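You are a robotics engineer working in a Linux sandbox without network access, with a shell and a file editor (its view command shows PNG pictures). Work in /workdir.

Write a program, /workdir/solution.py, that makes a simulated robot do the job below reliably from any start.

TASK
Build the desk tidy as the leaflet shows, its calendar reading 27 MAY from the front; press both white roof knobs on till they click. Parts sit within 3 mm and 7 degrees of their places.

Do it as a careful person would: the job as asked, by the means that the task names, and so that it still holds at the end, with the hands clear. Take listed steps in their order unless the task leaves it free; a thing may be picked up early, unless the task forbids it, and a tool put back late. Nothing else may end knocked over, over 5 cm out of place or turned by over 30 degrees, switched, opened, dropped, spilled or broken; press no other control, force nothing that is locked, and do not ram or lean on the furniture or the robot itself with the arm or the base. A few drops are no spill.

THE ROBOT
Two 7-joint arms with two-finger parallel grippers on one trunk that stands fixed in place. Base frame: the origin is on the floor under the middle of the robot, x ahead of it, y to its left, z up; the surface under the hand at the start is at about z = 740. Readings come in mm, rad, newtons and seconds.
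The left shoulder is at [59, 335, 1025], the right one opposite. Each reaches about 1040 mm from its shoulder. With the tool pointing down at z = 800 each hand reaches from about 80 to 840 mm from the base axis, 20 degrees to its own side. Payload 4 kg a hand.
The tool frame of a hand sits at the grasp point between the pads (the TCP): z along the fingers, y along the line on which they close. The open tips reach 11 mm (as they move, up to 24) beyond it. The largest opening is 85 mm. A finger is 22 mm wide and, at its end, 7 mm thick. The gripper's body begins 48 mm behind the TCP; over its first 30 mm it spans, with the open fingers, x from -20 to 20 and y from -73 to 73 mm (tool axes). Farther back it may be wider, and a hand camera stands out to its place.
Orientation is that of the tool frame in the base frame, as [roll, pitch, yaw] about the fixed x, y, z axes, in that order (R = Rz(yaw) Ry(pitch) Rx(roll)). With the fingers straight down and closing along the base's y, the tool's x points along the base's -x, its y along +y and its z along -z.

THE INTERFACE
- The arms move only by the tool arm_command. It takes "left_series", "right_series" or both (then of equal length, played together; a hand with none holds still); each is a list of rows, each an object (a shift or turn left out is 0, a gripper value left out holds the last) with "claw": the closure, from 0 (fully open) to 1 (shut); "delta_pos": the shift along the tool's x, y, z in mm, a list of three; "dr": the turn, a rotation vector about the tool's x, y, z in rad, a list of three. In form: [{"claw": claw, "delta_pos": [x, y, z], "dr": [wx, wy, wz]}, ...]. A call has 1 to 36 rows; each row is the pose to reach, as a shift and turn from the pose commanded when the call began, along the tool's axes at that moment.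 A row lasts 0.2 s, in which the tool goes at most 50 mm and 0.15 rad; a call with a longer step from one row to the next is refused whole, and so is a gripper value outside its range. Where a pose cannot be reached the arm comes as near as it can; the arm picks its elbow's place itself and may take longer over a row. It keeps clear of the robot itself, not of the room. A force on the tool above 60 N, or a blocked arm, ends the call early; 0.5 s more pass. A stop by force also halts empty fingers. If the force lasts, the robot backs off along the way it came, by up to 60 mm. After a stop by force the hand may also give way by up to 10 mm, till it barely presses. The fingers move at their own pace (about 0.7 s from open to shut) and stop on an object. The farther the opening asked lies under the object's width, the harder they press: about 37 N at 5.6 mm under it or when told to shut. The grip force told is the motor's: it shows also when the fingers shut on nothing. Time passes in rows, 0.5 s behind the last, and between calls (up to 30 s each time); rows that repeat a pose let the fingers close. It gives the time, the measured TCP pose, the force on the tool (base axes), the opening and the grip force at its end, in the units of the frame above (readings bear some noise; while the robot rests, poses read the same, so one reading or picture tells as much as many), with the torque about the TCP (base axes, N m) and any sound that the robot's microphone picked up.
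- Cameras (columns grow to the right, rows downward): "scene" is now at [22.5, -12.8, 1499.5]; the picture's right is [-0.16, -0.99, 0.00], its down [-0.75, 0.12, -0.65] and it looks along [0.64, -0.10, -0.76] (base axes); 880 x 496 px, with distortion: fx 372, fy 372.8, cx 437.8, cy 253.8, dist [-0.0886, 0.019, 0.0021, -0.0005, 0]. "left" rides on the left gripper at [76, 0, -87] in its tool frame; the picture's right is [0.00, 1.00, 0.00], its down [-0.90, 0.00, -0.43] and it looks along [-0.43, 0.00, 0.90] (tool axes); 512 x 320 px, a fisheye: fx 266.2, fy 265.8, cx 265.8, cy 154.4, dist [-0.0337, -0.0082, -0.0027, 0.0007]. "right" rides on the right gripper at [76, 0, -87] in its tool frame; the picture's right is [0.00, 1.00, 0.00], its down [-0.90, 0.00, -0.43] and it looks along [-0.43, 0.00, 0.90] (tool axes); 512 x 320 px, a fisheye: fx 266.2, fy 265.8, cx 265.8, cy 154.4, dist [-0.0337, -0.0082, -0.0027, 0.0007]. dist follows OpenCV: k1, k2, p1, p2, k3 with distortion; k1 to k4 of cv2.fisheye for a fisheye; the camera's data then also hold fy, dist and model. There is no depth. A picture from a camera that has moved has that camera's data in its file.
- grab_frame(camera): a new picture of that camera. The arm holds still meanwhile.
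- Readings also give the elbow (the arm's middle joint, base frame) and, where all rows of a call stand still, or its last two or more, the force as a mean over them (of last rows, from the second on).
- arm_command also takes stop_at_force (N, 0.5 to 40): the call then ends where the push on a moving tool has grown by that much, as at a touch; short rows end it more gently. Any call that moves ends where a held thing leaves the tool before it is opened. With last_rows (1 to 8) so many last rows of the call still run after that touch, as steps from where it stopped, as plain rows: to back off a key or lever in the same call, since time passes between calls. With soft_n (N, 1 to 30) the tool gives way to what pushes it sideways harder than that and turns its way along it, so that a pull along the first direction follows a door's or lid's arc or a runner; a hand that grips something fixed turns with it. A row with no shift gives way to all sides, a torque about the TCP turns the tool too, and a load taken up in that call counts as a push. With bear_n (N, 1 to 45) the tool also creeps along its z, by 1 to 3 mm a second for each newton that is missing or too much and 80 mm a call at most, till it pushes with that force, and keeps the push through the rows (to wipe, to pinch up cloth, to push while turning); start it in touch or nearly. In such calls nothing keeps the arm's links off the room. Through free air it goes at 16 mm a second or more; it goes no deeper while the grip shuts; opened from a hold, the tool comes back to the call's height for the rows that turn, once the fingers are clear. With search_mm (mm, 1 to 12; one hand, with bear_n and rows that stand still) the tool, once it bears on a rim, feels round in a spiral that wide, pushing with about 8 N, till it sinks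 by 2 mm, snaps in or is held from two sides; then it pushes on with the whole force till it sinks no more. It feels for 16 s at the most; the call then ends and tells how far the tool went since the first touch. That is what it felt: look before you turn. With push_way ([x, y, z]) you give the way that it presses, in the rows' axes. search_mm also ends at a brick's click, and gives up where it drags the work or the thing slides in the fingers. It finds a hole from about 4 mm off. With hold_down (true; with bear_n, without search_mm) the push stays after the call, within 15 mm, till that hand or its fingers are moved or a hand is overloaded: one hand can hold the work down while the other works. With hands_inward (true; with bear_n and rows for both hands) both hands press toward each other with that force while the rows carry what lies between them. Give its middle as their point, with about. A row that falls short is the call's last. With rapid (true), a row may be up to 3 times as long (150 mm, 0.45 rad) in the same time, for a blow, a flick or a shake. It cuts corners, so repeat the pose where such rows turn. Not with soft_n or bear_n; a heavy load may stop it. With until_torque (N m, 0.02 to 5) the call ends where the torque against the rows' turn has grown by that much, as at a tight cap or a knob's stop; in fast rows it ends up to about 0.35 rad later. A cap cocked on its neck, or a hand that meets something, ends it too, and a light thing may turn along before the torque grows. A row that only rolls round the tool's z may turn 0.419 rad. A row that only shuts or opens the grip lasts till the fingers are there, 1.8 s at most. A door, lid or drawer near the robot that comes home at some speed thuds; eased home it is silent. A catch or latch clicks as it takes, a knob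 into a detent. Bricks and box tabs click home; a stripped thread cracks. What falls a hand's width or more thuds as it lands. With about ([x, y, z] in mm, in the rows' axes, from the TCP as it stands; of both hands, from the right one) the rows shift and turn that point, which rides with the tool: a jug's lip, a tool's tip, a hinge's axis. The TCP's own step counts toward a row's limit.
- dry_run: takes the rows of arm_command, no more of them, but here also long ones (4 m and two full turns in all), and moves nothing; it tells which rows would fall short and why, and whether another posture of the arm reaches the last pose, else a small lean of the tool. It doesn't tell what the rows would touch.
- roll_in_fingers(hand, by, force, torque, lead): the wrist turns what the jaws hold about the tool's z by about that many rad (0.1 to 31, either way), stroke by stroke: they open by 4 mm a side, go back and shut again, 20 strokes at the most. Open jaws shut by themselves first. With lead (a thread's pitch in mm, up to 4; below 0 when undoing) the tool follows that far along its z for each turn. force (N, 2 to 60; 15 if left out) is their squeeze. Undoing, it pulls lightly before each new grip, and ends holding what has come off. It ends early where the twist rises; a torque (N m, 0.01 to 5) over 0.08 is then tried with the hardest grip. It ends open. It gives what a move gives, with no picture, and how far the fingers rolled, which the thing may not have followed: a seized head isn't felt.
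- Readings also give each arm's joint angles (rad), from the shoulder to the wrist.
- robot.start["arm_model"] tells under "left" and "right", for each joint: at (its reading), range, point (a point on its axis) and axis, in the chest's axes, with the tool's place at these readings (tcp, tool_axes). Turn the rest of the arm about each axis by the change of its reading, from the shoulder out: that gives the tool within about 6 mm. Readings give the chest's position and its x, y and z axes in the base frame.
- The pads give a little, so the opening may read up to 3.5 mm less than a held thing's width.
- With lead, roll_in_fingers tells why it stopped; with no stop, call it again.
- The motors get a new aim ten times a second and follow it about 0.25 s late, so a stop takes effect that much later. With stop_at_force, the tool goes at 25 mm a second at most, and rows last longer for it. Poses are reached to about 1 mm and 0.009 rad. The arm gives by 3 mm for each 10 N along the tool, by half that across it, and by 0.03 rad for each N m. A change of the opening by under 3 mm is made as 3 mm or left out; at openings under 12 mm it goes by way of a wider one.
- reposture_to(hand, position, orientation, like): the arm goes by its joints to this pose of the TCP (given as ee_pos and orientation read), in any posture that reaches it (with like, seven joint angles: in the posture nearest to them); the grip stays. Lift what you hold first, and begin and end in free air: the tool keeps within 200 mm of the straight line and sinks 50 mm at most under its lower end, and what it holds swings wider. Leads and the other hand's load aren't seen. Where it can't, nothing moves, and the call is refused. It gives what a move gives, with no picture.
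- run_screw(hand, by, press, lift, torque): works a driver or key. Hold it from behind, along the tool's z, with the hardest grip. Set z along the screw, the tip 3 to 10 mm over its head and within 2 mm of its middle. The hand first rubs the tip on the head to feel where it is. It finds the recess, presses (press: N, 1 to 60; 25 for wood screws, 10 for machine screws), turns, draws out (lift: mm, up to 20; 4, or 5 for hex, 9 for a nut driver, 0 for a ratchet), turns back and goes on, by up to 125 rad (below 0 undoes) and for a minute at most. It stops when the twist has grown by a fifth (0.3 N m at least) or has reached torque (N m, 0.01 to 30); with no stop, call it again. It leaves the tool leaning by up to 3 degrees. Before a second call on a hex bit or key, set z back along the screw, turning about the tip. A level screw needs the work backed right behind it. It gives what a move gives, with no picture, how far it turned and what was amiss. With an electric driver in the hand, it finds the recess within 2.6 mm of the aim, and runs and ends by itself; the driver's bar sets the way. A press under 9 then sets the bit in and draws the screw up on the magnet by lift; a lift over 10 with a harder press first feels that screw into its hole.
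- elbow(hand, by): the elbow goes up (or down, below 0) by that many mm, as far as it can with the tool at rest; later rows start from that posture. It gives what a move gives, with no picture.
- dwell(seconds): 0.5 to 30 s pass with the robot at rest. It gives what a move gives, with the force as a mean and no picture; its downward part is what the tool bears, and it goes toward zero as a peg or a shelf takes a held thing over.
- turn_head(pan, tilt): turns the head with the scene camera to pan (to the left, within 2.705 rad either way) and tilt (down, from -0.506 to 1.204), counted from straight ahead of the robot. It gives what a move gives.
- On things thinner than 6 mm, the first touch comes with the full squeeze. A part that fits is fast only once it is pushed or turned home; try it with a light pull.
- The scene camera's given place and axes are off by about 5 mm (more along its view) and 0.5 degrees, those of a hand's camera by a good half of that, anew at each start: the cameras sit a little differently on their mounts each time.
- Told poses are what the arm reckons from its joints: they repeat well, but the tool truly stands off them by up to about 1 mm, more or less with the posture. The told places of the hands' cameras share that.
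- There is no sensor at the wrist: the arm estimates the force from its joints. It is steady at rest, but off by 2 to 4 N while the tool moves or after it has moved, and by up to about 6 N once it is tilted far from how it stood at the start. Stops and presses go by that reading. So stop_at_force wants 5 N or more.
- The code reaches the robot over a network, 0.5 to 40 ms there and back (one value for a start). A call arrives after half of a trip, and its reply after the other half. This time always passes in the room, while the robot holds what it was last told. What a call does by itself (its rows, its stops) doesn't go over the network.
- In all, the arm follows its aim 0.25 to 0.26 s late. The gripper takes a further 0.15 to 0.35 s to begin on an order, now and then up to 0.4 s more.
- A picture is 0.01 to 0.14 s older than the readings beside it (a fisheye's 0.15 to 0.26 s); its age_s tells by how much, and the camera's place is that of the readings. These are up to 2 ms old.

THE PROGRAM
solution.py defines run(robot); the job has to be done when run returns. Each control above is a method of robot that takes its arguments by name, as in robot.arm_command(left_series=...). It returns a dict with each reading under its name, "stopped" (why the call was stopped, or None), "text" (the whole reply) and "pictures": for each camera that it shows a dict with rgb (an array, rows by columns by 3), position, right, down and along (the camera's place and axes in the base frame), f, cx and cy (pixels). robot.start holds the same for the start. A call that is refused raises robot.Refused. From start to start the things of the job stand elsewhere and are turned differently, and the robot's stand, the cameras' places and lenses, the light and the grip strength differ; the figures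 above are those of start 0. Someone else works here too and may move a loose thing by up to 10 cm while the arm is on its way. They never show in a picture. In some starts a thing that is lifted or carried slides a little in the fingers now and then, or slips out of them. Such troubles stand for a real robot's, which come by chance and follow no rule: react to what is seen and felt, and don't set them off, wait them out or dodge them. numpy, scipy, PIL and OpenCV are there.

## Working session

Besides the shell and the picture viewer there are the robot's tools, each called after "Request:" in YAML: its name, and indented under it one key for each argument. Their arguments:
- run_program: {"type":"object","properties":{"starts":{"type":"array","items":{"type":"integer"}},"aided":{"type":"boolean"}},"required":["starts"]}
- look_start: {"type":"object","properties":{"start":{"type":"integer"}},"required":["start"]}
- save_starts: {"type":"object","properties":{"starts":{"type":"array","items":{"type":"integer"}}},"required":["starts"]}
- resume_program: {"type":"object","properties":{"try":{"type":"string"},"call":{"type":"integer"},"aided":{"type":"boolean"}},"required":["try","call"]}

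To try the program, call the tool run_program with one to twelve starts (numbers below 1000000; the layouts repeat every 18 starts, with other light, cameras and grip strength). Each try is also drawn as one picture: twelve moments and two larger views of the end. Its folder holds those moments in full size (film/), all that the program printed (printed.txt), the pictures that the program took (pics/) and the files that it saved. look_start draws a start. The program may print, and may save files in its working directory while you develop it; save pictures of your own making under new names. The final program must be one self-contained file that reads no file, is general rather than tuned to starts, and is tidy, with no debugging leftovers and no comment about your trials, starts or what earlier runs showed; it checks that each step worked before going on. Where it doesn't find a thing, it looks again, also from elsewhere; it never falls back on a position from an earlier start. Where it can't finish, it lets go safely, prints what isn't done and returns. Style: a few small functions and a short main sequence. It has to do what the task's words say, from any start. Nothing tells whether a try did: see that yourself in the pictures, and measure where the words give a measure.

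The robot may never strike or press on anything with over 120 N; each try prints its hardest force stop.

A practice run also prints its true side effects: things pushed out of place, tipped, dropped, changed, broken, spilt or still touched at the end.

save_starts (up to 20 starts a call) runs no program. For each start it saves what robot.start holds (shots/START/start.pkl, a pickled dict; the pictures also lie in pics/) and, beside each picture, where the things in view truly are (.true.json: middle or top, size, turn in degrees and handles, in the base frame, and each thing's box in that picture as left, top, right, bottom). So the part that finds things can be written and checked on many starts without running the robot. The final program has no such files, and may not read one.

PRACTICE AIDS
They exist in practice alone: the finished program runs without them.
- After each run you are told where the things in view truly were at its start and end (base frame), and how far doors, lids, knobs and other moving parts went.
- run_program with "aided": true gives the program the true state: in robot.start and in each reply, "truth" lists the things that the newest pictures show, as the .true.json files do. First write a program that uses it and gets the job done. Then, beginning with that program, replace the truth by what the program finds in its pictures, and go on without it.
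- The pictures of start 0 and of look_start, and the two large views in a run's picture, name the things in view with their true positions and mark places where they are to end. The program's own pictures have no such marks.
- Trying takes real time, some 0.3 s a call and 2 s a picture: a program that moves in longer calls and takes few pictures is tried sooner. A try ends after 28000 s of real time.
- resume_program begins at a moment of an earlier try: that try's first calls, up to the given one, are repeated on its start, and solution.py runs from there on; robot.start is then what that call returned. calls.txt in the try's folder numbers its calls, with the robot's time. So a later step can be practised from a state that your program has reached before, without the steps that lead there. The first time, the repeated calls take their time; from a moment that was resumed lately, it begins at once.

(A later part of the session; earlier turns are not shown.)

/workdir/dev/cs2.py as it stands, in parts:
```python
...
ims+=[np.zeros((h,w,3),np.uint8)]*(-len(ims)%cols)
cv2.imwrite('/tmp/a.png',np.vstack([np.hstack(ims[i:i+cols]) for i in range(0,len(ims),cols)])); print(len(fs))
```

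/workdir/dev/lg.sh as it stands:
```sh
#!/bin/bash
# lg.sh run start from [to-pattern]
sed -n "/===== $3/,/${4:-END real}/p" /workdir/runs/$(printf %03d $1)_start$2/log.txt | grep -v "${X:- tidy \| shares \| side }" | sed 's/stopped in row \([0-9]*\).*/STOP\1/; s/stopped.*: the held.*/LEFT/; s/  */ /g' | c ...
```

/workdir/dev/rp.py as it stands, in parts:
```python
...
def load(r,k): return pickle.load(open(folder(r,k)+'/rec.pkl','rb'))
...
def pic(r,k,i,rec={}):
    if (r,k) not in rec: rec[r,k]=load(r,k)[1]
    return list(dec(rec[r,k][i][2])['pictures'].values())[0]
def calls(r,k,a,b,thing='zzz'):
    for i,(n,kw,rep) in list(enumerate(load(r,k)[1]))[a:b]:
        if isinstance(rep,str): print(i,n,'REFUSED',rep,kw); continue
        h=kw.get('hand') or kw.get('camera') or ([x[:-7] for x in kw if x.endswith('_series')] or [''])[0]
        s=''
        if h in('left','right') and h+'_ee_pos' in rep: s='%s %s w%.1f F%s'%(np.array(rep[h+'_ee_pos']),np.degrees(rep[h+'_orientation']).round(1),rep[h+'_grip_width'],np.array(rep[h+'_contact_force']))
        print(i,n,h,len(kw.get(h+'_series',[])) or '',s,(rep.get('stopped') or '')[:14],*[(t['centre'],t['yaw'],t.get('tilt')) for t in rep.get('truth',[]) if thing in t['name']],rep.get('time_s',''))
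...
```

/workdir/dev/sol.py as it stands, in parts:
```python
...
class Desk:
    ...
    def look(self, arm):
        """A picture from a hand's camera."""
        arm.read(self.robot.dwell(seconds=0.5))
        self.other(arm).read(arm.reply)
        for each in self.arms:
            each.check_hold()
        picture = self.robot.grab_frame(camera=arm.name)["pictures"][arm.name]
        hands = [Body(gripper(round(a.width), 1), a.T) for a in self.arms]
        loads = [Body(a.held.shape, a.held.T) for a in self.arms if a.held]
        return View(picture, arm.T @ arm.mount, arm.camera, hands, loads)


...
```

View /workdir/runs/027_start307/film.png

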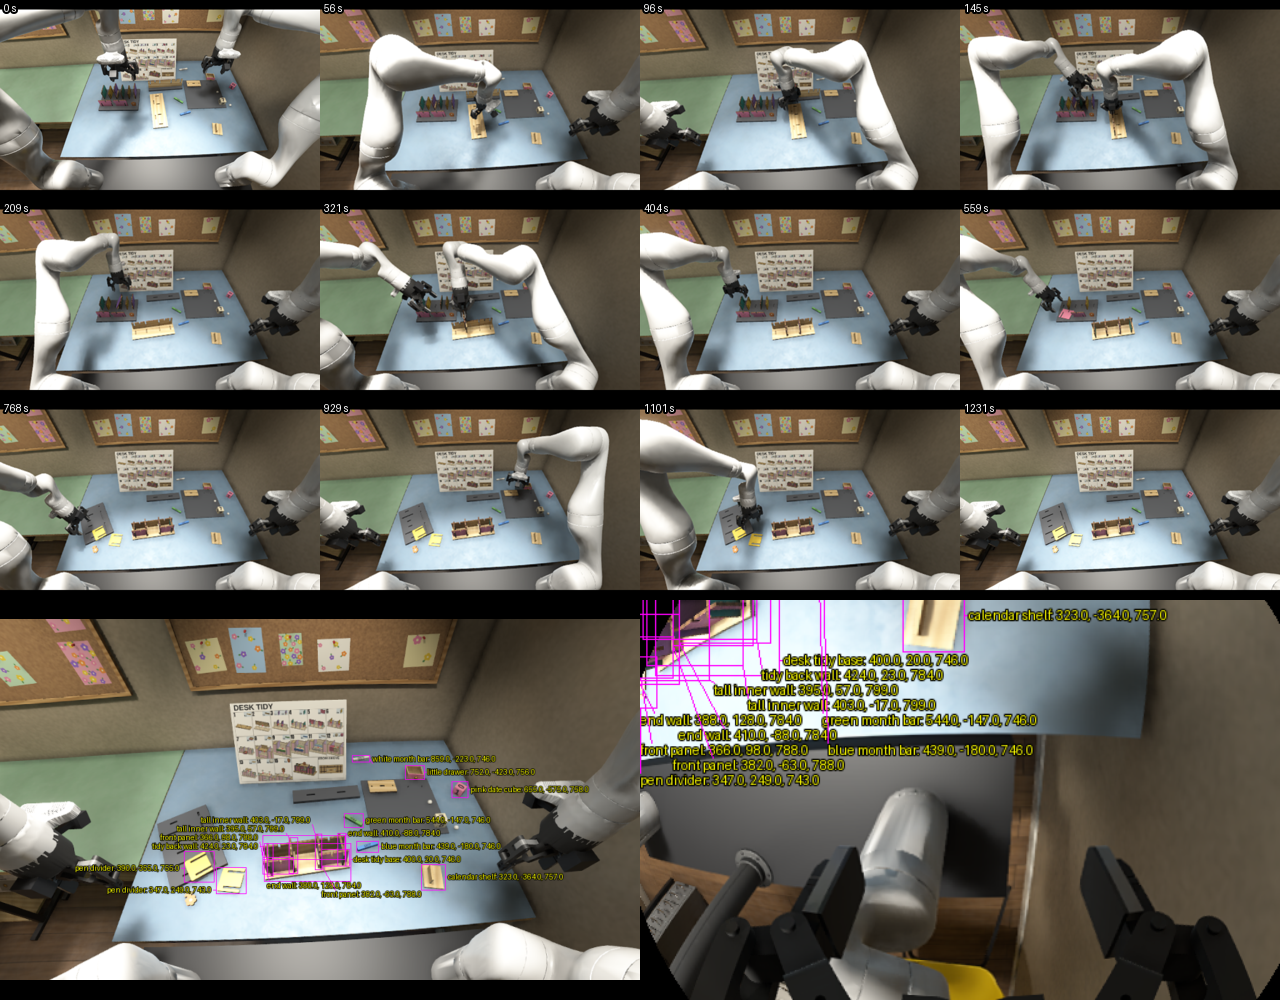

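```bash
cd /workdir/dev && cat rp.py | head -60; ls ../runs/027_start307/pics | sed -n '85,125p' | tr '\n' ' '
```

```text
# replay of a recorded run: rp(run, start, upto) -> module, locals of the innermost frames
import sys, pickle, importlib.util, glob, cv2, numpy as np, io, types, os
sys.path.insert(0,'/workdir/dev')
np.set_printoptions(precision=2,suppress=True,linewidth=200)
class Refused(Exception): pass
class Stop(BaseException): pass
def folder(r,k): return f'/workdir/runs/{r:03d}_start{k}'
def load(r,k): return pickle.load(open(folder(r,k)+'/rec.pkl','rb'))
def dec(rep):
    if isinstance(rep,str): return rep
    rep=dict(rep); rep['pictures']={n:dict(p,rgb=cv2.imdecode(np.frombuffer(p['rgb'],np.uint8),1)) for n,p in rep.get('pictures',{}).items()}; return rep
class Replay:
    Refused=Refused
    def __init__(s,r,k,upto):
        s.start,s.rec=load(r,k); s.i=0; s.upto=upto
    def __getattr__(s,name):
        def call(**kw):
            if s.i>=s.upto or s.i>=len(s.rec):
                f=sys._getframe(1); s.frames={}
                while f: s.frames.setdefault(f.f_code.co_name,dict(f.f_locals)); f=f.f_back
                s.next=(name,kw); raise Stop
            n,k0,rep=s.rec[s.i]; s.i+=1
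            assert n==name,(s.i,n,name)
            if isinstance(rep,str): raise Refused(rep)
            return dec(rep)
        return call
def rp(r,k,upto=1e9,own=True,verbose=False):
    spec=importlib.util.spec_from_file_location('runsol',folder(r,k)+'/solution.py' if own else '/workdir/solution.py'); m=importlib.util.module_from_spec(spec); sys.modules['runsol']=m; spec.loader.exec_module(m)
    R=Replay(r,k,upto)
    m.NOTE=lambda *w: print(R.i,*map(m._fmt,w)) if verbose else None
    try: m._run(R)
    except Stop: pass
    return m,R
def module(path,name='runsol'):
    spec=importlib.util.spec_from_file_location(name,path); m=importlib.util.module_from_spec(spec); sys.modules[name]=m; spec.loader.exec_module(m); return m
def at(r,k,name,upto=1e9,own=True,verbose=False):
    """the desk as it was when that part's turn came"""
    m=module(folder(r,k)+'/solution.py' if own else '/workdir/solution.py'); R=Replay(r,k,upto)
    states,old=pickle.load(open(folder(r,k)+'/states.pkl','rb')); n,state=states[name]
    last=[c[2] for c in R.rec[:n] if not isinstance(c[2],str) and 'left_ee_pos' in c[2]][-1]
    fake=types.SimpleNamespace(dwell=lambda seconds:last)
    d=m._restore(fake,state,old[1] if old else R.start); d.robot=R; R.i=n
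    for a in d.arms: a.robot=R
    m.NOTE=lambda *w: print(R.i,*map(m._fmt,w)) if verbose else None
    return m,R,d
def go(m,d,name):
    try: m._install(d,d.parts[name])
    except Stop: pass
    except m.Trouble as e: print('Trouble',e)
def pic(r,k,i,rec={}):
    if (r,k) not in rec: rec[r,k]=load(r,k)[1]
    return list(dec(rec[r,k][i][2])['pictures'].values())[0]
def calls(r,k,a,b,thing='zzz'):
    for i,(n,kw,rep) in list(enumerate(load(r,k)[1]))[a:b]:
        if isinstance(rep,str): print(i,n,'REFUSED',rep,kw); continue
        h=kw.get('hand') or kw.get('camera') or ([x[:-7] for x in kw if x.endswith('_series')] or [''])[0]
        s=''
        if h in('left','right') and h+'_ee_pos' in rep: s='%s %s w%.1f F%s'%(np.array(rep[h+'_ee_pos']),np.degrees(rep[h+'_orientation']).round(1),rep[h+'_grip_width'],np.array(rep[h+'_contact_force']))
        print(i,n,h,len(kw.get(h+'_series',[])) or '',s,(rep.get('stopped') or '')[:14],*[(t['centre'],t['yaw'],t.get('tilt')) for t in rep.get('truth',[]) if thing in t['name']],rep.get('time_s',''))
if __name__=='__main__':
190_left.json 190_left.png 199_right.json 199_right.png 201_left.json 201_left.png 206_left.json 206_left.png 209_left.json 209_left.png 212_left.json 212_left.png 221_left.json 221_left.png 224_left.json 224_left.png 228_left.json 228_left.png 230_right.json 230_right.png 240_left.json 240_left.png 242_right.json 242_right.png 246_left.json 246_left.png 249_left.json 249_left.png 253_left.json 253_left.png 261_left.json 261_left.png 264_left.json 264_left.png 269_left.json 269_left.png 271_right.json 271_right.png 274_left.json 274_left.png 276_right.json 
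```

```bash
cd /workdir/dev && python3 -c "
from rp import *
calls(27,307,376,402)
"
cat > cs3.py <<'EOF'
# contact sheet by log call numbers: cs3.py run start from to [cols] [step]
from rp import *
r,k,a,b=map(int,sys.argv[1:5]); cols=int(sys.argv[5]) if len(sys.argv)>5 else 3; step=int(sys.argv[6]) if len(sys.argv)>6 else 1
rec=load(r,k)[1]; w=min(1600//cols,800); h=w*5//8; ims=[]
for i in [i for i in range(a,min(b+1,len(rec))) if rec[i][0]=='grab_frame'][::step][:40]:
    im=cv2.resize(pic(r,k,i)['rgb'][...,::-1],(w,h),interpolation=cv2.INTER_AREA).copy(); cv2.putText(im,'%d %s'%(i,rec[i][1]['camera']),(3,14),0,.5,(0,0,255),1); ims.append(im)
ims+=[np.zeros((h,w,3),np.uint8)]*(-len(ims)%cols)
cv2.imwrite('/tmp/a.png',np.vstack([np.hstack(ims[i:i+cols]) for i in range(0,len(ims),cols)]))
EOF
rm -f /tmp/a.png; python3 cs3.py 27 307 376 402 3
```

```text
376 reposture_to left  [554.4 242.6 864.8] [-180.    22.6    0.1] w85.2 F[-0.4  0.3  0.8]  648.9
377 dwell     649.9
378 grab_frame left    
379 arm_command left 2 [554.3 291.9 874.8] [179.9  22.5   0.1] w85.2 F[0.  1.  1.1]  650.9
380 dwell     651.9
381 grab_frame left    
382 reposture_to left  [499.5 245.9 860.8] [-173.4   14.8  -88.6] w85.2 F[ 0.4 -0.3  0.8]  656.1
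383 dwell     657.1
384 grab_frame left    
385 arm_command left 2 [498.8 245.7 860.8] [-171.3   15.1  -88.9] w22.3 F[ 0.8 -0.1  1.2]  659.6
386 arm_command left 8 [498.5 245.6 821.1] [-171.3   15.1  -88.9] w22.3 F[-0.8  0.   1.8]  661.7
387 arm_command left 1 [498.3 245.7 821. ] [-170.9   15.1  -88.8] w6.0 F[-0.7  0.5  1.1]  662.8
388 arm_command left 2 [498.8 245.4 833.1] [-171.5   15.   -89. ] w6.5 F[-0.3  0.3 -5.9]  663.9
389 arm_command left 3 [498.2 245.3 881.7] [-171.1   15.3  -88.8] w6.5 F[ 0.   0.  -5.5]  665.0
390 reposture_to left  [498.4 245.9 959.7] [-171.1   15.4  -88.8] w6.5 F[ 0.2 -0.5 -5.9]  666.9
391 reposture_to left  [380.9 -60.5 959.5] [180.   14.7 -84.1] w6.5 F[ 1.5  0.8 -4. ]  669.2
392 reposture_to left  [381.2 -59.9 952.1] [180.   14.7 -84.1] w6.5 F[ 1.2 -0.6 -2.5]  670.0
393 dwell     671.0
394 grab_frame left    
395 arm_command left 2 [331.6 -59.5 962.4] [179.9  14.9 -84.2] w6.5 F[ 0.6 -0.2 -4.5]  672.0
396 dwell     673.0
397 grab_frame left    
398 reposture_to left  [ 210.1  409.7 1049.9] [-179.6   -0.3    0.1] w6.0 F[1.9 0.2 0.7]  678.8
399 turn_head     679.8
400 grab_frame scene    
401 reposture_to left  [382.1 -59.  952.2] [180.   14.8 -83.9] w6.0 F[0.6 0.6 0.1]  691.8
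```

View /tmp/a.png

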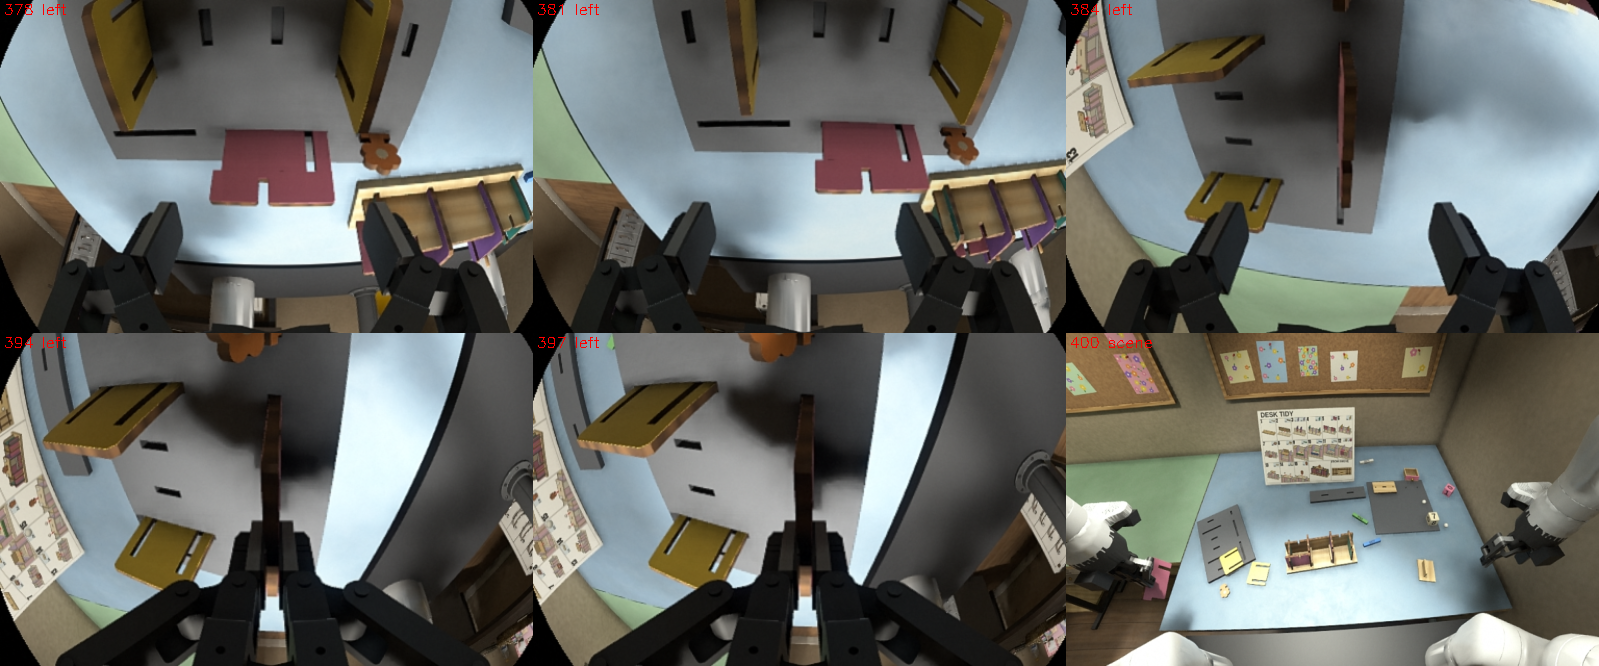

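```bash
cd /workdir/dev && ./lg.sh 27 309 "white bar" | head -60; echo; ./lg.sh 27 316 "shelf" | head -70
```

```text
698@1158 ===== white bar
706@1168 settle white bar 0.35 0.26 0.02 [318.26 657.31 745.99] [0. 0. 1.]
706@1168 blobs (0.09,488,403) (0.08,392,436) (0.06,404,385)
709@1172 blobs (0.44,281,367) (0.32,596,487) (0.15,500,397)
712@1176 locate 1.60
715@1185 locate 0.00
718@1190 locate 1.67
721@1196 locate 1.17
724@1207 locate 0.03
727@1214 blobs (0.61,458,388) (0.30,563,481) (0.18,272,202)
730@1218 locate 1.20
733@1223 locate 0.58
736@1233 locate 0.15
736@1233 settle white bar 0.22 0.12 0.20 [499.24 292.53 801.1 ] [-0.88 -0.07 0.47]
739@1249 locate 0.24
739@1249 settle white bar 0.25 0.04 0.25 [494.47 290.88 793.45] [-0.79 0.08 -0.61]
742@1258 blobs (0.20,518,280) (0.20,332,-175) (0.18,707,-34)
745@1262 blobs (0.34,275,-49) (0.32,263,328) (0.23,290,-247)
748@1267 locate 2.08
751@1272 locate 0.88
754@1284 locate 0.28
754@1284 settle white bar 0.34 0.00 0.43 [ 219.19 -104.91 811.16] [ 0.01 -0.98 -0.2 ]
757@1295 locate 0.25
757@1295 settle white bar 0.20 0.03 0.30 [ 227.64 -120.3 794.86] [0.47 0.75 0.46]
761@1307 locate 2.15
764@1314 locate 0.43
767@1325 locate 0.09
771@1337 blobs (0.50,752,-352) (0.33,650,-529) (0.31,680,-529)
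774@1340 locate 2.21
777@1349 locate 0.80
780@1363 locate 0.10
783@1370 locate 2.08
786@1377 locate 0.02
789@1381 locate 1.47
792@1389 locate 0.02
795@1394 blobs (0.42,776,-343) (0.26,437,-532) (0.19,533,-349)
798@1398 blobs (0.65,575,-277) (0.40,698,-229) (0.24,293,-202)
801@1402 locate 2.10
804@1408 locate 0.54
807@1419 locate 0.25
807@1419 settle white bar 0.46 0.22 0.57 [ 550.44 -331.3 771.14] [0.86 0.45 0.22]
810@1436 locate 0.15
810@1436 settle white bar 0.31 0.13 0.51 [ 555.22 -336.57 776.38] [ 0.87 -0.34 -0.35]
813@1441 locate 1.55
816@1449 locate 0.60
819@1458 locate 0.22
819@1458 settle white bar 0.18 0.11 0.23 [ 738.87 -156.16 757.99] [ 0.04 -0.88 0.47]
822@1468 locate 0.22
822@1468 settle white bar 0.17 0.12 0.24 [ 735.53 -156.36 754.07] [ 0.06 -0.82 0.56]
825@1474 blobs (0.71,344,595) (0.66,326,565) (0.61,440,481)
829@1482 locate 1.05
832@1489 locate 0.23
835@1501 locate 0.02
838@1505 locate 1.73
841@1510 locate 0.64
844@1520 locate 0.09
847@1524 locate 1.40
850@1529 locate 0.42
853@1540 locate -0.07
857@1554 blobs (0.59,593,-253) (0.46,776,-319) (0.41,725,-163)

481@769 ===== shelf
489@782 settle shelf 0.88 0.87 0.94 [490.11 -82.26 757.03] [ 0. -0. 1.]
489@782 plan shelf right slack 0.00 w 5.90 final True tilts [0. 1.]
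492@787 settle shelf 0.89 0.88 0.94 [489.99 -82.21 757.05] [-0. -0. 1.]
495@792 grip 5.90 6.10
512@818 held [0.6 0.83 0.83] 0.91 [ 0.52 -1.2 -0.19 -0.01 0.22 0.24]
515@829 lower (0,0) 0.74 [-0.6 -2.2 5.7] STOP4
524@853 push [ 0.11 -0.15 0.02] None
531@858 SITS shelf 0.81 [-0.19 -1.51 0.22 0.02 -0.31 -0.49]
531@858 ===== green bar
539@871 settle green bar 0.86 0.84 0.35 [ 366.98 -191.92 745.98] [ 0. -0. 1.]
539@871 plan green bar right slack 0.00 w 12 final True tilts [15. 15.]
542@876 settle green bar 0.83 0.79 0.40 [ 366.91 -191.97 745.98] [-0. -0. 1.]
545@881 grip 12 12.00
561@900 held [0.54 0.82 0.82] 0.71 [ 0.23 -0.84 -0.12 0.02 -0.02 0.48]
563@908 lower (0,0) 0.28 [-0.4 -1.2 8.4] None
571@923 push [ 0.51 -0.09 0.2 ] None
578@928 SITS green bar 0.94 [-0.69 -1.36 0.61 1.64 -0.03 -0.57]
578@928 ===== blue bar
586@936 settle blue bar 0.87 0.82 0.90 [552.78 -35.79 746.01] [0. 0. 1.]
586@936 plan blue bar right slack 0.00 w 12 final True tilts [0. 0.]
589@940 settle blue bar 0.90 0.83 0.91 [552.79 -36.19 746.01] [-0. -0. 1.]
592@944 grip 12 12.00
610@968 held [0.58 0.92 0.93] 0.75 [ 0.07 -1.26 0.11 -0.02 -0.07 0.5 ]
612@977 lower (0,0) 0.37 [ 0.6 -1.6 6.9] None
622@995 push [0.47 0.42 0.14] None
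629@1001 SITS blue bar 0.83 [-1.86 -0.89 2. 1.69 0.32 -0.68]
635@1006 settle blue bar 0.95 0.94 0.45 [336.39 18.11 793.55] [-0.01 0.07 1. ]
635@1006 draw blue bar right True [-90. 0. 0.] 9.91
641@1027 drawn [-90.65 0.29 -39.74] [0.2 0.4 3.5] None
642@1029 MISHAP there is no way to grip it as it lies
649@1035 settle blue bar 0.18 0.15 0.00 [271.51 -1.33 791.99] [0. 0.07 1. ]
649@1035 blobs (0.33,371,-5) (0.28,236,45) (0.28,365,-35)
652@1039 locate 2.38
655@1046 locate 0.87
658@1062 locate 0.94
658@1062 settle blue bar 0.75 0.56 0.51 [337.6 18.92 795.21] [-0.05 0.22 0.98]
658@1062 draw blue bar right True [-84.57 30.78 0. ] 11.63
663@1096 drawn [-84.79 30.65 -38.4 ] [-1.9 0.1 2.7] None
664@1097 MISHAP there is no way to grip it as it lies
671@1110 settle blue bar 0.64 0.64 0.69 [229.85 35.54 789.74] [ 0.03 -0.5 0.86]
671@1110 plan blue bar left slack 0.00 w 12 final True tilts [33. 15.]
674@1116 settle blue bar 0.44 0.28 0.45 [229.14 35.57 789.52] [ 0.01 -0.61 0.8 ]
674@1116 MISHAP it is not as it was
680@1121 settle blue bar 0.20 0.14 0.19 [205.27 16.28 794.06] [ 0.02 -0.5 0.86]
680@1121 blobs (0.76,200,30) (0.10,557,0) (0.10,356,195)
683@1124 locate 1.04
686@1130 locate 0.08
689@1134 blobs (1.03,206,39) (0.13,281,78) (0.13,206,-452)
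692@1138 blobs (0.16,179,18) (0.12,584,-68) (0.11,602,-41)
695@1145 blobs (0.32,194,30) (0.20,941,-353) (0.19,941,-584)
699@1151 blobs (0.22,512,-611) (0.19,572,-611) (0.18,362,-611)
702@1155 blobs (0.22,809,-578) (0.21,788,-536) (0.21,620,-611)
705@1158 blobs (0.21,920,-608) (0.20,815,-608) (0.19,716,-608)
708@1162 blobs (0.83,206,27) (0.31,176,3) (0.22,242,-575)
711@1166 locate 0.86
714@1171 locate 0.40
717@1183 locate 0.26
717@1183 settle blue bar 0.02 0.00 0.00 [158.31 -78.6 838.1 ] [ 1. 0.05 -0.06]
720@1193 locate 0.16
720@1193 settle blue bar 0.04 0.00 0.00 [155.53 -79.14 839.18] [ 0.78 0.29 -0.55]
723@1200 blobs (0.24,302,-476) (0.21,272,-464) (0.20,776,-341)
726@1204 blobs (0.22,950,-566) (0.21,773,-311) (0.21,920,-596)
729@1208 blobs (0.72,200,42) (0.23,206,-113) (0.22,260,-59)
732@1211 blobs (1.03,206,36) (0.40,176,57) (0.35,176,15)
736@1222 locate 2.35
739@1228 locate 0.08
742@1234 blobs (0.17,941,-440) (0.16,941,-410) (0.16,914,-458)
745@1238 blobs (0.71,203,54) (0.41,176,27) (0.15,473,156)
748@1241 blobs (0.11,251,144) (0.11,809,318) (0.11,395,174)
```

```bash
cd /workdir/dev && python3 -c "
from rp import *
calls(27,316,608,637,'blue')
"; rm -f /tmp/a.png; python3 cs3.py 27 316 600 637 3
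```

```text
608 dwell     ([325.0, 19.0, 864.0], -99.0, 0) 968.4
609 grab_frame left    ([325.0, 19.0, 864.0], -99.0, 0) 
610 arm_command right 2 [323.9  18.5 889.7] [179.7   0.4  80.7] w12.0 F[-1.7 -0.8  4.2]  ([325.0, 19.0, 866.0], -99.0, 1) 969.7
611 arm_command right 32 [324.6  19.1 814.9] [179.8   0.1  80.7] w12.0 F[ 0.6 -1.6  6.9]  ([325.0, 19.0, 791.0], -99.0, 0) 976.6
612 arm_command right 1 [324.6  19.  815.1] [179.8   0.1  80.7] w12.0 F[ 0.8 -0.5  4.1]  ([325.0, 19.0, 791.0], -99.0, 0) 977.3
613 arm_command right 1 [324.6  19.1 815.1] [179.7   0.1  80.7] w18.8 F[ 0.7 -0.2  3.7]  ([326.0, 19.0, 791.0], -99.0, 0) 978.4
614 arm_command right 3 [324.4  18.8 851.2] [179.7   0.1  80.7] w18.8 F[ 1.1 -1.5  2.2]  ([326.0, 19.0, 791.0], -99.0, 0) 979.6
615 reposture_to left  [ 153.   147.5 1031.2] [180.   22.8 160. ] w85.1 F[ 0.4  2.6 -1.2]  ([326.0, 19.0, 791.0], -99.0, 0) 982.5
616 reposture_to left  [ 210.1  409.9 1050.1] [-180.     0.1    0.1] w85.1 F[-0.6 -0.7 -0.5]  ([326.0, 19.0, 791.0], -99.0, 0) 988.7
617 reposture_to left  [ 210.1  409.9 1049.9] [-180.     0.1    0.1] w85.1 F[-0.5 -0.7 -0.4]  ([326.0, 19.0, 791.0], -99.0, 0) 989.4
618 arm_command right 1 [324.4  18.9 851.1] [179.7   0.1  80.7] w0.0 F[ 1.1 -1.3  1.8]  ([326.0, 19.0, 791.0], -99.0, 0) 990.5
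619 reposture_to right  [305.5  20.8 836.4] [179.7   0.1  80.7] w0.0 F[-1.5 -0.7  4.8]  ([326.0, 19.0, 791.0], -99.0, 0) 991.4
620 arm_command right 5 [305.9  21.4 815.1] [179.7   0.1  80.7] w0.0 F[ 0.5 -0.4  2.1]  ([326.0, 19.0, 791.0], -99.0, 0) 992.9
621 arm_command right 8 [325.1  18.5 815.3] [179.8   0.1  80.7] w0.0 F[ 0.3 -0.6  2.6]  ([338.0, 17.0, 791.0], -99.0, 0) 995.0
622 arm_command right 3 [306.1  21.5 836.8] [179.7   0.   80.7] w0.0 F[ 0.4 -0.6  1.5]  ([338.0, 17.0, 791.0], -99.0, 0) 996.1
623 arm_command right 2 [305.4  21.2 863.6] [179.7  -0.3  80.8] w85.1 F[-0.2  0.7  2.7]  ([338.0, 17.0, 791.0], -99.0, 0) 997.6
624 dwell     ([338.0, 17.0, 791.0], -99.0, 0) 998.6
625 grab_frame right    ([338.0, 17.0, 791.0], -99.0, 0) 
626 arm_command right 2 [255.4  20.8 873.5] [179.6  -0.3  80.7] w85.1 F[-0.3  0.5  3.5]  ([338.0, 17.0, 791.0], -99.0, 0) 999.6
627 dwell     ([338.0, 17.0, 791.0], -99.0, 0) 1000.6
628 grab_frame right    ([338.0, 17.0, 791.0], -99.0, 0) 
629 reposture_to right  [296.9  31.  906. ] [163.9   3.7 113.2] w85.1 F[-2.  -2.   3.4]  ([338.0, 17.0, 791.0], -99.0, 0) 1002.8
630 dwell     ([338.0, 17.0, 791.0], -99.0, 0) 1003.8
631 grab_frame right    ([338.0, 17.0, 791.0], -99.0, 0) 
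632 arm_command right 2 [332.2  65.9 915.2] [164.1   3.8 113.1] w85.1 F[ 0.9 -3.4  3.3]  ([338.0, 17.0, 791.0], -99.0, 0) 1004.8
633 dwell     ([338.0, 17.0, 791.0], -99.0, 0) 1005.8
634 grab_frame right    ([338.0, 17.0, 791.0], -99.0, 0) 
635 arm_command right 1 [332.6  65.9 916.1] [163.9   3.7 113.1] w0.0 F[ 0.3 -2.7  3.2]  ([338.0, 17.0, 791.0], -99.0, 0) 1014.2
636 reposture_to right  [335.3  29.1 910.7] [-170.2   -1.2   79.7] w0.0 F[0.7 0.9 2.2]  ([338.0, 17.0, 791.0], -99.0, 0) 1016.6
```

View /tmp/a.png

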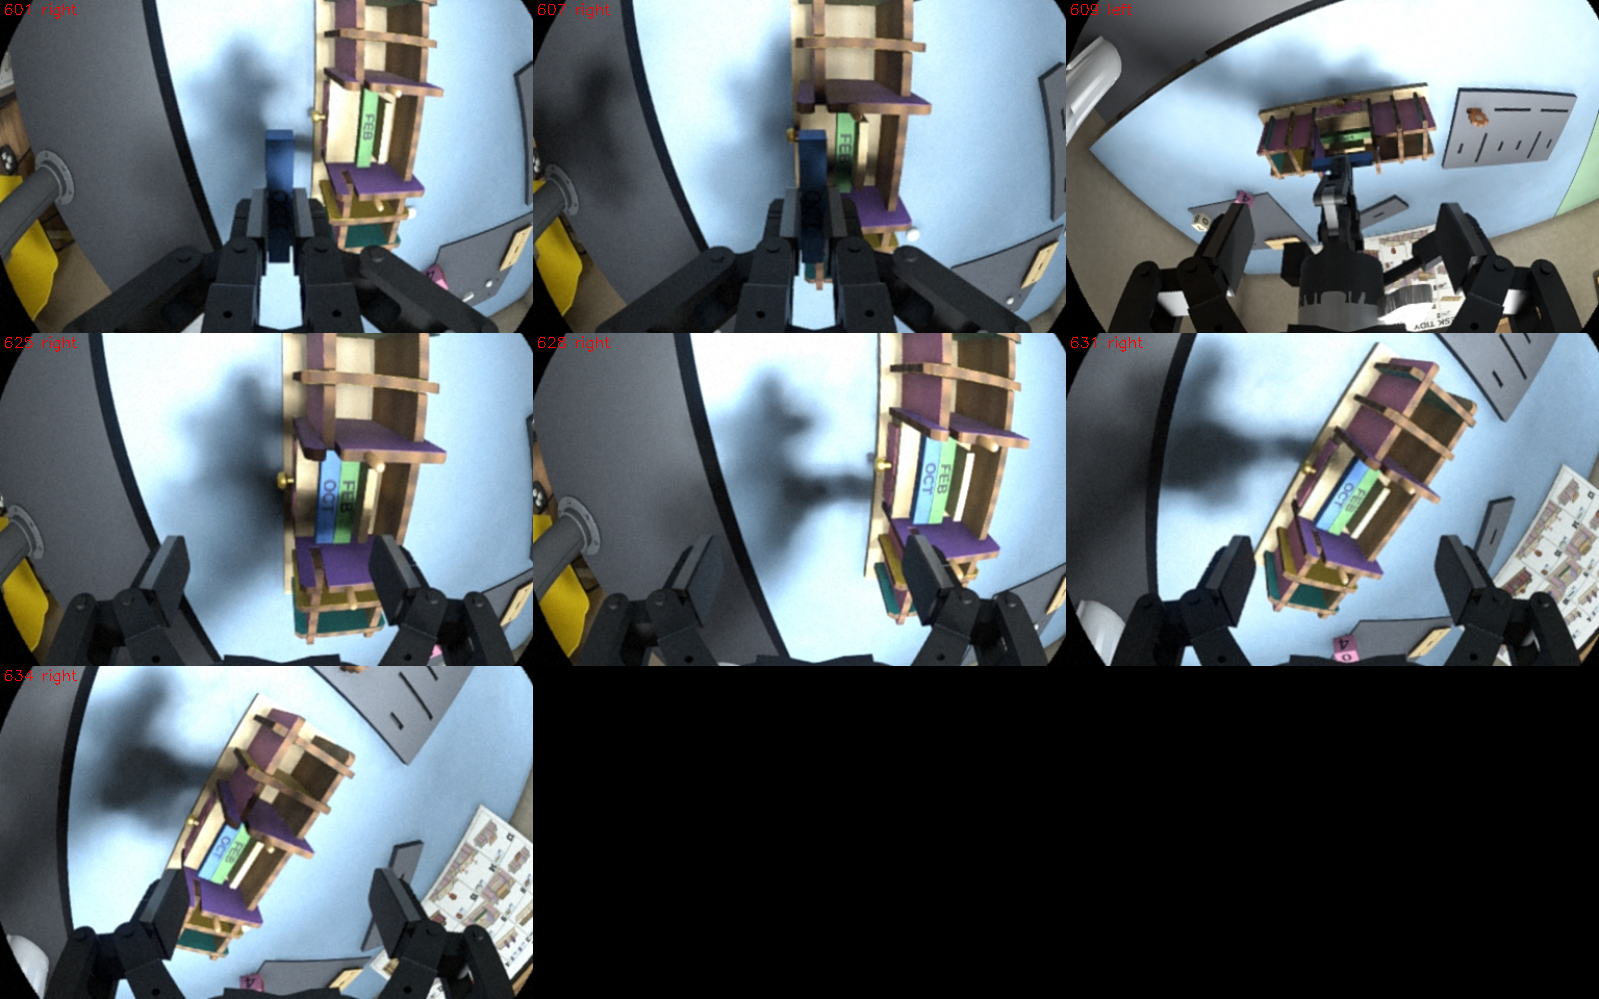

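```bash
cd /workdir/dev && ./lg.sh 27 318 "left knob" | cut -c1-120 | head -75; echo; ./lg.sh 27 320 "left knob" | grep -v "held\|locate" | cut -c1-120 | head -60
```

```text
1046@1667 ===== left knob
1057@1686 settle left knob 0.95 0.90 0.74 [ 937.82 -383.56 747.3 ] [0. 0. 1.]
1057@1686 hole 0.02 [-0.66 0.72 -0.19]
1057@1686 plan left knob right slack 0.00 w 16.70 final True tilts [30. 30.]
1060@1691 settle left knob 0.94 0.82 0.75 [ 937.69 -383.46 747.34] [ 0. -0. 1.]
1063@1695 grip 16.70 16.80
1066@1701 STOPPED reposture_to LEFT
1066@1701 MISHAP it slipped out of the fingers
1070@1706 blobs (0.58,1061,-176) (0.34,809,-68) (0.31,833,-11)
1074@1712 locate 2.06
1077@1715 locate 2.05
1080@1718 locate 2.01
1080@1718 settle left knob 0.35 0.28 0.61 [1039.27 -214.34 777.36] [-0. -0. 1.]
1085@1728 locate 1.79
1088@1734 locate 1.19
1091@1740 locate 0.94
1091@1740 settle left knob 0.19 0.00 0.24 [761.49 -6.9 837.24] [-0. 0. 1.]
1094@1750 locate 0.30
1094@1750 settle left knob 0.15 0.00 0.17 [750.02 -96.85 844.51] [-0. -0. 1.]
1097@1756 locate 2.11
1100@1764 locate 1.44
1103@1776 locate 0.49
1103@1776 settle left knob 0.00 0.00 0.00 [762.47 -79.56 779.61] [-0. 0. 1.]
1106@1789 locate 0.36
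1106@1789 settle left knob 0.00 0.00 0.00 [761.12 -80.98 780.61] [ 0. -0. 1.]
1109@1795 blobs (1.01,836,-29) (0.37,866,-212) (0.35,845,-209)
1112@1798 locate 1.95
1115@1803 locate 0.69
1118@1815 locate 0.38
1118@1815 settle left knob 0.12 0.00 0.50 [ 872.4 -236.41 849.15] [-0. 0. 1.]
1121@1821 locate 0.27
1121@1821 settle left knob 0.10 0.00 0.44 [ 847.46 -282.86 838.08] [-0. -0. 1.]
1124@1830 blobs (0.87,671,-80) (0.71,815,-71) (0.43,860,-215)
1127@1836 locate 2.24
1130@1842 locate 1.82
1133@1851 locate 1.88
1133@1851 settle left knob 0.79 0.50 0.78 [671. -80.04 748.91] [-0. 0. 1.]
1142@1868 hole 0.19 [ 0.85 -0.52 0.02]
1142@1868 plan left knob right slack 0.00 w 16.70 final True tilts [0. 0.]
1145@1871 settle left knob 0.81 0.60 0.76 [670.89 -80.29 748.7 ] [0. 0. 1.]
1148@1877 grip 16.70 16.40
1159@1889 held [0.29 0.83 0.83 0.83] 0.35 [-0.01 -0.74 0.55 0. 0. 0. ]
1161@1894 lower (0,0) 11.47 [-1.7 -0.5 0.1] STOP12
1163@1895 held [0.89 0.91 0.88 0.88] 0.38 [-0. 0. 0. 0. -0. 0.]
1165@1898 lower (0,0) 11.52 [-2.1 0.2 -0.1] STOP5
1167@1899 held [0.8 0.85 0.85 0.85] 0.42 [ 0.01 0.11 0.03 0. 0. -0. ]
1169@1902 lower (0.80,0.00) 11.31 [-2.3 -0.7 -0.1] STOP5
1171@1903 held [0.91 0.85 0.85 0.88] 0.45 [-0. 0. 0. 0. -0. 0.]
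1173@1906 lower (0.00,0.80) 11.50 [-3.2 -0.5 -0.6] STOP5
1175@1907 held [0.88 0.83 0.83 0.86] 0.41 [-0. 0. -0. -0. -0. 0.]
1177@1911 lower (-0.80,0.00) 11.66 [-1.3 0.3 0.4] STOP6
1179@1912 held [0.82 0.8 0.8 0.8 ] 0.40 [-0. 0. -0. -0. -0. 0.]
1181@1915 lower (-0.00,-0.80) 11.65 [-1.7 -1.3 1.5] STOP5
1183@1916 held [0.88 0.83 0.83 0.83] 0.51 [-0. 0. -0. -0. -0. 0.]
1185@1919 lower (1.40,0.00) 11.63 [-3.3 -0.7 1.6] STOP6
1187@1920 held [0.85 0.88 0.88 0.85] 0.41 [-0. 0. 0. 0. 0. 0.]
1189@1923 lower (0.70,1.21) 11.55 [-3.1 -0.8 0.1] STOP5
1191@1924 held [0.82 0.83 0.8 0.83] 0.43 [ 0. -0. -0. -0. 0. -0.]
1193@1928 lower (-0.70,1.21) 11.63 [-3.2 -1.3 -0.1] STOP5
1195@1929 held [0.85 0.86 0.86 0.86] 0.49 [-0. 0. -0. -0. -0. 0.]
1197@1932 lower (-1.40,0.00) 11.74 [-3.3 0.5 -0.1] STOP6
1199@1933 held [0.85 0.83 0.83 0.83] 0.45 [-0. 0. -0. -0. -0. 0.]
1201@1936 lower (-0.70,-1.21) 11.65 [-2.1 -1.2 0.6] STOP6
1203@1937 held [0.86 0.85 0.85 0.86] 0.47 [-0. 0. -0. -0. -0. 0.]
1205@1940 lower (0.70,-1.21) 11.88 [-2.8 -1. -0.7] STOP5
1207@1941 held [0.86 0.88 0.88 0.88] 0.44 [-0. 0. -0. -0. -0. 0.]
1217@1950 held [0.77 0.85 0.85 0.88] 0.44 [-0.02 -0.16 0.1 0. -0. 0. ]
1219@1955 lower (0,0) 12.01 [-2.4 -1.1 0.3] STOP12
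1221@1956 held [0.91 0.83 0.83 0.83] 0.49 [-0. 0. -0. -0. -0. 0.]
1223@1959 lower (0,0) 11.94 [-1.8 -2.1 -0.1] STOP5
1225@1960 held [0.82 0.8 0.79 0.8 ] 0.50 [-0. 0. -0. -0. -0. 0.]
1227@1963 lower (0.80,0.00) 11.80 [-2. -0.7 0.3] STOP5
1229@1964 held [0.88 0.82 0.79 0.82] 0.49 [-0. 0. -0. -0. -0. 0.]
1231@1968 lower (0.00,0.80) 11.84 [-1.8 -1.6 -1.2] STOP6
1233@1969 held [0.94 0.88 0.88 0.85] 0.50 [-0. 0. -0. -0. -0. 0.]

859@1385 ===== left knob
867@1395 settle left knob 0.96 0.93 0.75 [ 542.65 -339.5 753.29] [0. 0. 1.]
867@1395 hole 0.14 [1. 0.02 0.01]
867@1395 plan left knob right slack 0.00 w 16.70 final True tilts [0. 0.]
870@1398 settle left knob 0.99 0.97 0.76 [ 542.58 -339.59 753.29] [-0. -0. 1.]
873@1403 grip 16.70 16.80
877@1408 INJECT left knob [ 528.52 -134.46 867.49]
878@1409 SOUND ['thud']
880@1411 MISHAP it slipped out of the fingers
884@1416 blobs (0.87,527,-133) (0.63,641,-238) (0.52,713,-304)
895@1442 settle left knob 0.62 0.57 0.84 [ 530.22 -136.3 747.28] [-0. 0. 1.]
910@1483 hole 0.18 [ 0.78 -0.63 -0.02]
910@1483 plan left knob right slack 0.00 w 16.70 final True tilts [0. 0.]
915@1490 settle left knob 0.72 0.62 0.83 [ 530.37 -136.46 747.28] [-0. 0. 1.]
918@1496 grip 16.70 16.30
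932@1516 lower (0,0) 12.61 [-1.6 1.4 4. ] STOP11
936@1520 lower (0,0) 12.59 [-1.2 1.2 1.7] STOP6
940@1524 lower (0.80,0.00) 12.55 [-1. 3.2 0.5] STOP5
944@1529 lower (0.00,0.80) 12.46 [-0.6 1.8 1.6] STOP5
948@1533 lower (-0.80,0.00) 12.44 [-1.3 0.7 0.9] STOP6
952@1537 lower (-0.00,-0.80) 12.31 [ 0.1 1.8 -0.3] STOP5
956@1542 lower (1.40,0.00) 12.41 [-2. 0.7 0.6] STOP5
960@1546 lower (0.70,1.21) 12.30 [-0.7 2.3 3.3] STOP5
964@1550 lower (-0.70,1.21) 12.51 [0.1 1.3 1.2] STOP5
968@1554 lower (-1.40,0.00) 12.08 [-2.2 1.9 3. ] STOP5
972@1558 lower (-0.70,-1.21) 12.22 [-0.6 1.4 1.3] STOP5
976@1562 lower (0.70,-1.21) 12.58 [-2.2 1.2 1.8] STOP4
990@1576 lower (0,0) 12.67 [-0.1 1.8 2. ] STOP11
994@1581 lower (0,0) 12.35 [-1.4 1.9 0.9] STOP5
998@1585 lower (0.80,0.00) 12.35 [-0.7 1.8 2.4] STOP5
1002@1589 lower (0.00,0.80) 12.34 [-1.3 1.8 1.2] STOP5
1006@1593 lower (-0.80,0.00) 12.21 [-2. 1.7 -0.4] STOP5
1010@1597 lower (-0.00,-0.80) 12.43 [-0.5 -0.3 2.3] STOP5
1014@1601 lower (1.40,0.00) 12.50 [-1.3 0.4 1.9] STOP5
1018@1605 lower (0.70,1.21) 12.34 [-1.7 2.4 2.4] STOP5
1022@1610 lower (-0.70,1.21) 12.40 [-1.1 4.2 2.2] STOP5
1026@1613 lower (-1.40,0.00) 12.53 [-2.6 2.2 1.4] STOP4
1030@1618 lower (-0.70,-1.21) 5.76 [-1.7 3.3 1.9] STOP8
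1034@1622 lower (0.70,-1.21) 4.81 [-2.5 2.2 10.3] None
1048@1637 lower (0,0) 12.20 [-0.6 3.6 -0.4] STOP11
1052@1640 lower (0,0) 12.16 [-2.4 1. 1.2] STOP5
1056@1644 lower (0.80,0.00) 12.35 [-1.7 1.3 1.1] STOP5
1060@1648 lower (0.00,0.80) 12.40 [1.1 1.6 1.6] STOP5
1064@1652 lower (-0.80,0.00) 12.29 [-0.5 1.1 1.5] STOP5
1068@1656 lower (-0.00,-0.80) 12.14 [-1.2 1.9 2.5] STOP5
1072@1660 lower (1.40,0.00) 12.19 [-0.2 1.7 0.6] STOP6
1076@1664 lower (0.70,1.21) 12.37 [-0.5 3.3 2.1] STOP5
1080@1668 lower (-0.70,1.21) 12.08 [-2.4 1.2 1. ] STOP4
1084@1673 lower (-1.40,0.00) 11.85 [-0.9 2.7 1.7] STOP5
1088@1677 lower (-0.70,-1.21) 5.69 [-1.5 2.2 2.3] STOP7
1092@1681 lower (0.70,-1.21) 5.63 [-3.3 4.1 2.1] STOP5
1095@1684 MISHAP it does not go in
1114@1710 settle left knob 0.76 0.55 0.75 [350.49 201.78 747.3 ] [-0. 0. 1.]
1127@1733 hole 0.16 [ 0.86 -0.49 -0.15]
1127@1733 plan left knob left slack 0.00 w 16.70 final True tilts [15. 15.]
1132@1741 settle left knob 0.77 0.57 0.77 [350.48 201.77 747.29] [-0. 0. 1.]
1135@1746 grip 16.70 16.80
1149@1762 lower (0,0) 10.54 [ 1.2 -0.7 -0.9] STOP11
1153@1766 lower (0,0) 2.38 [2. 0.1 6.8] None
1154@1770 pressed [ 1.15 1.38 -0.64] [1.3 0.7 1. ] STOP15
```

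```bash
cd /workdir/dev && python3 -c "
from rp import *
calls(27,320,893,935,'knob')
" | cut -c1-220; grep -h "grip 16.70" ../runs/02[07]_start*/log.txt | awk '{print $4}' | sort | uniq -c
```

```text
893 dwell     1442.3
894 grab_frame right    
895 reposture_to right  [ 563.9 -141.7  860.8] [ 151.7   -6.4 -112.2] w85.2 F[-0.9  2.  -1.2]  1447.0
896 reposture_to right  [ 533.3 -141.9  860. ] [179.7   7.7 -59.9] w85.2 F[-2.2  2.3  0. ]  1450.4
897 reposture_to right  [ 533.2 -142.7  816.3] [179.7   7.7 -60. ] w85.2 F[-2.3  2.5  0.4]  1451.4
898 dwell     1452.4
899 grab_frame right    
900 reposture_to right  [ 533.3 -142.6  860.2] [180.    7.6 -60. ] w85.2 F[-1.7  2.1 -0.2]  1453.9
901 reposture_to right  [ 540.7 -154.   860.1] [-179.8  -10.3  119.8] w85.2 F[-1.3  1.2  0.6]  1463.8
902 reposture_to right  [ 540.2 -153.5  793.2] [179.9 -10.7 119.9] w85.2 F[-2.1  1.4  2.3]  1464.9
903 dwell     1465.9
904 grab_frame right    
905 reposture_to right  [ 541.1 -153.6  860. ] [179.8 -10.6 119.9] w85.2 F[-1.6  1.5  0.5]  1467.4
906 reposture_to right  [ 551.5 -172.9  860.3] [ 151.5   -6.2 -152.1] w85.2 F[-0.5  3.7  0.1]  1481.1
907 reposture_to right  [ 551.4 -173.1  826.2] [ 151.4   -6.5 -152. ] w85.2 F[-2.6  1.3  0.8]  1482.0
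908 dwell     1483.0
909 grab_frame right    
910 reposture_to right  [ 551.9 -173.1  860.7] [ 151.5   -6.3 -152. ] w85.2 F[-2.5  1.7  0. ]  1484.4
911 reposture_to right  [ 530.5 -136.3  860.5] [179.8   0.  -80.1] w85.2 F[-2.5  1.4  0. ]  1487.5
912 reposture_to right  [ 530.2 -136.3  819.3] [179.7   0.  -80.2] w85.2 F[-2.1  1.5  1.2]  1488.5
913 dwell     1489.5
914 grab_frame right    
915 arm_command right 2 [ 530.4 -136.2  819.7] [179.8   0.  -80.2] w33.1 F[-2.1  1.5  1.1]  1492.2
916 arm_command right 11 [ 530.8 -136.2  768.9] [179.7   0.  -80.2] w33.6 F[-2.9  1.5  4.9]  1494.9
917 arm_command right 1 [ 531.5 -135.3  769.9] [-179.7   -0.2  -80.2] w16.3 F[-3.7  2.8  7.2]  1496.2
918 arm_command right 3 [ 529.9 -136.7  777.4] [-179.9   -0.2  -80.2] w16.3 F[ 0.5  0.5 -0.5]  1497.3
919 arm_command right 5 [ 530.5 -136.4  862.5] [-179.9   -0.2  -80.2] w16.3 F[-1.4  0.6  1.2]  1498.8
920 reposture_to right  [ 530.3 -136.7  909.8] [-179.9   -0.2  -80.2] w16.3 F[-1.3  1.9  0.3]  1500.0
921 reposture_to right  [431.5  43.9 916.2] [179.9  -0.2  36.5] w16.3 F[-1.9  0.9  1.9]  1505.4
922 dwell     1506.4
923 grab_frame right    
924 arm_command right 2 [467.2   9.3 926.4] [-180.    -0.2   37. ] w16.3 F[-2.   2.8 -1. ]  1507.4
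925 dwell     1508.4
926 grab_frame right    
927 arm_command right 6 [431.7  44.2 897.7] [179.9  -0.2  37. ] w16.3 F[-1.4  3.3  0.4]  1510.6
928 dwell     1511.6
929 grab_frame right    
930 arm_command right 2 [431.5  44.3 900.5] [179.9  -0.2  37. ] w16.3 F[-1.7  2.2  0.5]  1513.3
931 arm_command right 14 [432.2  45.3 882.5] [179.9  -0.2  37. ] w16.3 F[-1.6  1.4  4. ] stopped in row 1516.1
932 dwell     1517.1
933 grab_frame right    
934 arm_command right 2 [431.9  44.2 885. ] [179.9  -0.2  37. ] w16.3 F[-1.8  2.1  1.2]  1518.8
      3 16.30
      2 16.40
      3 16.70
     16 16.80
```

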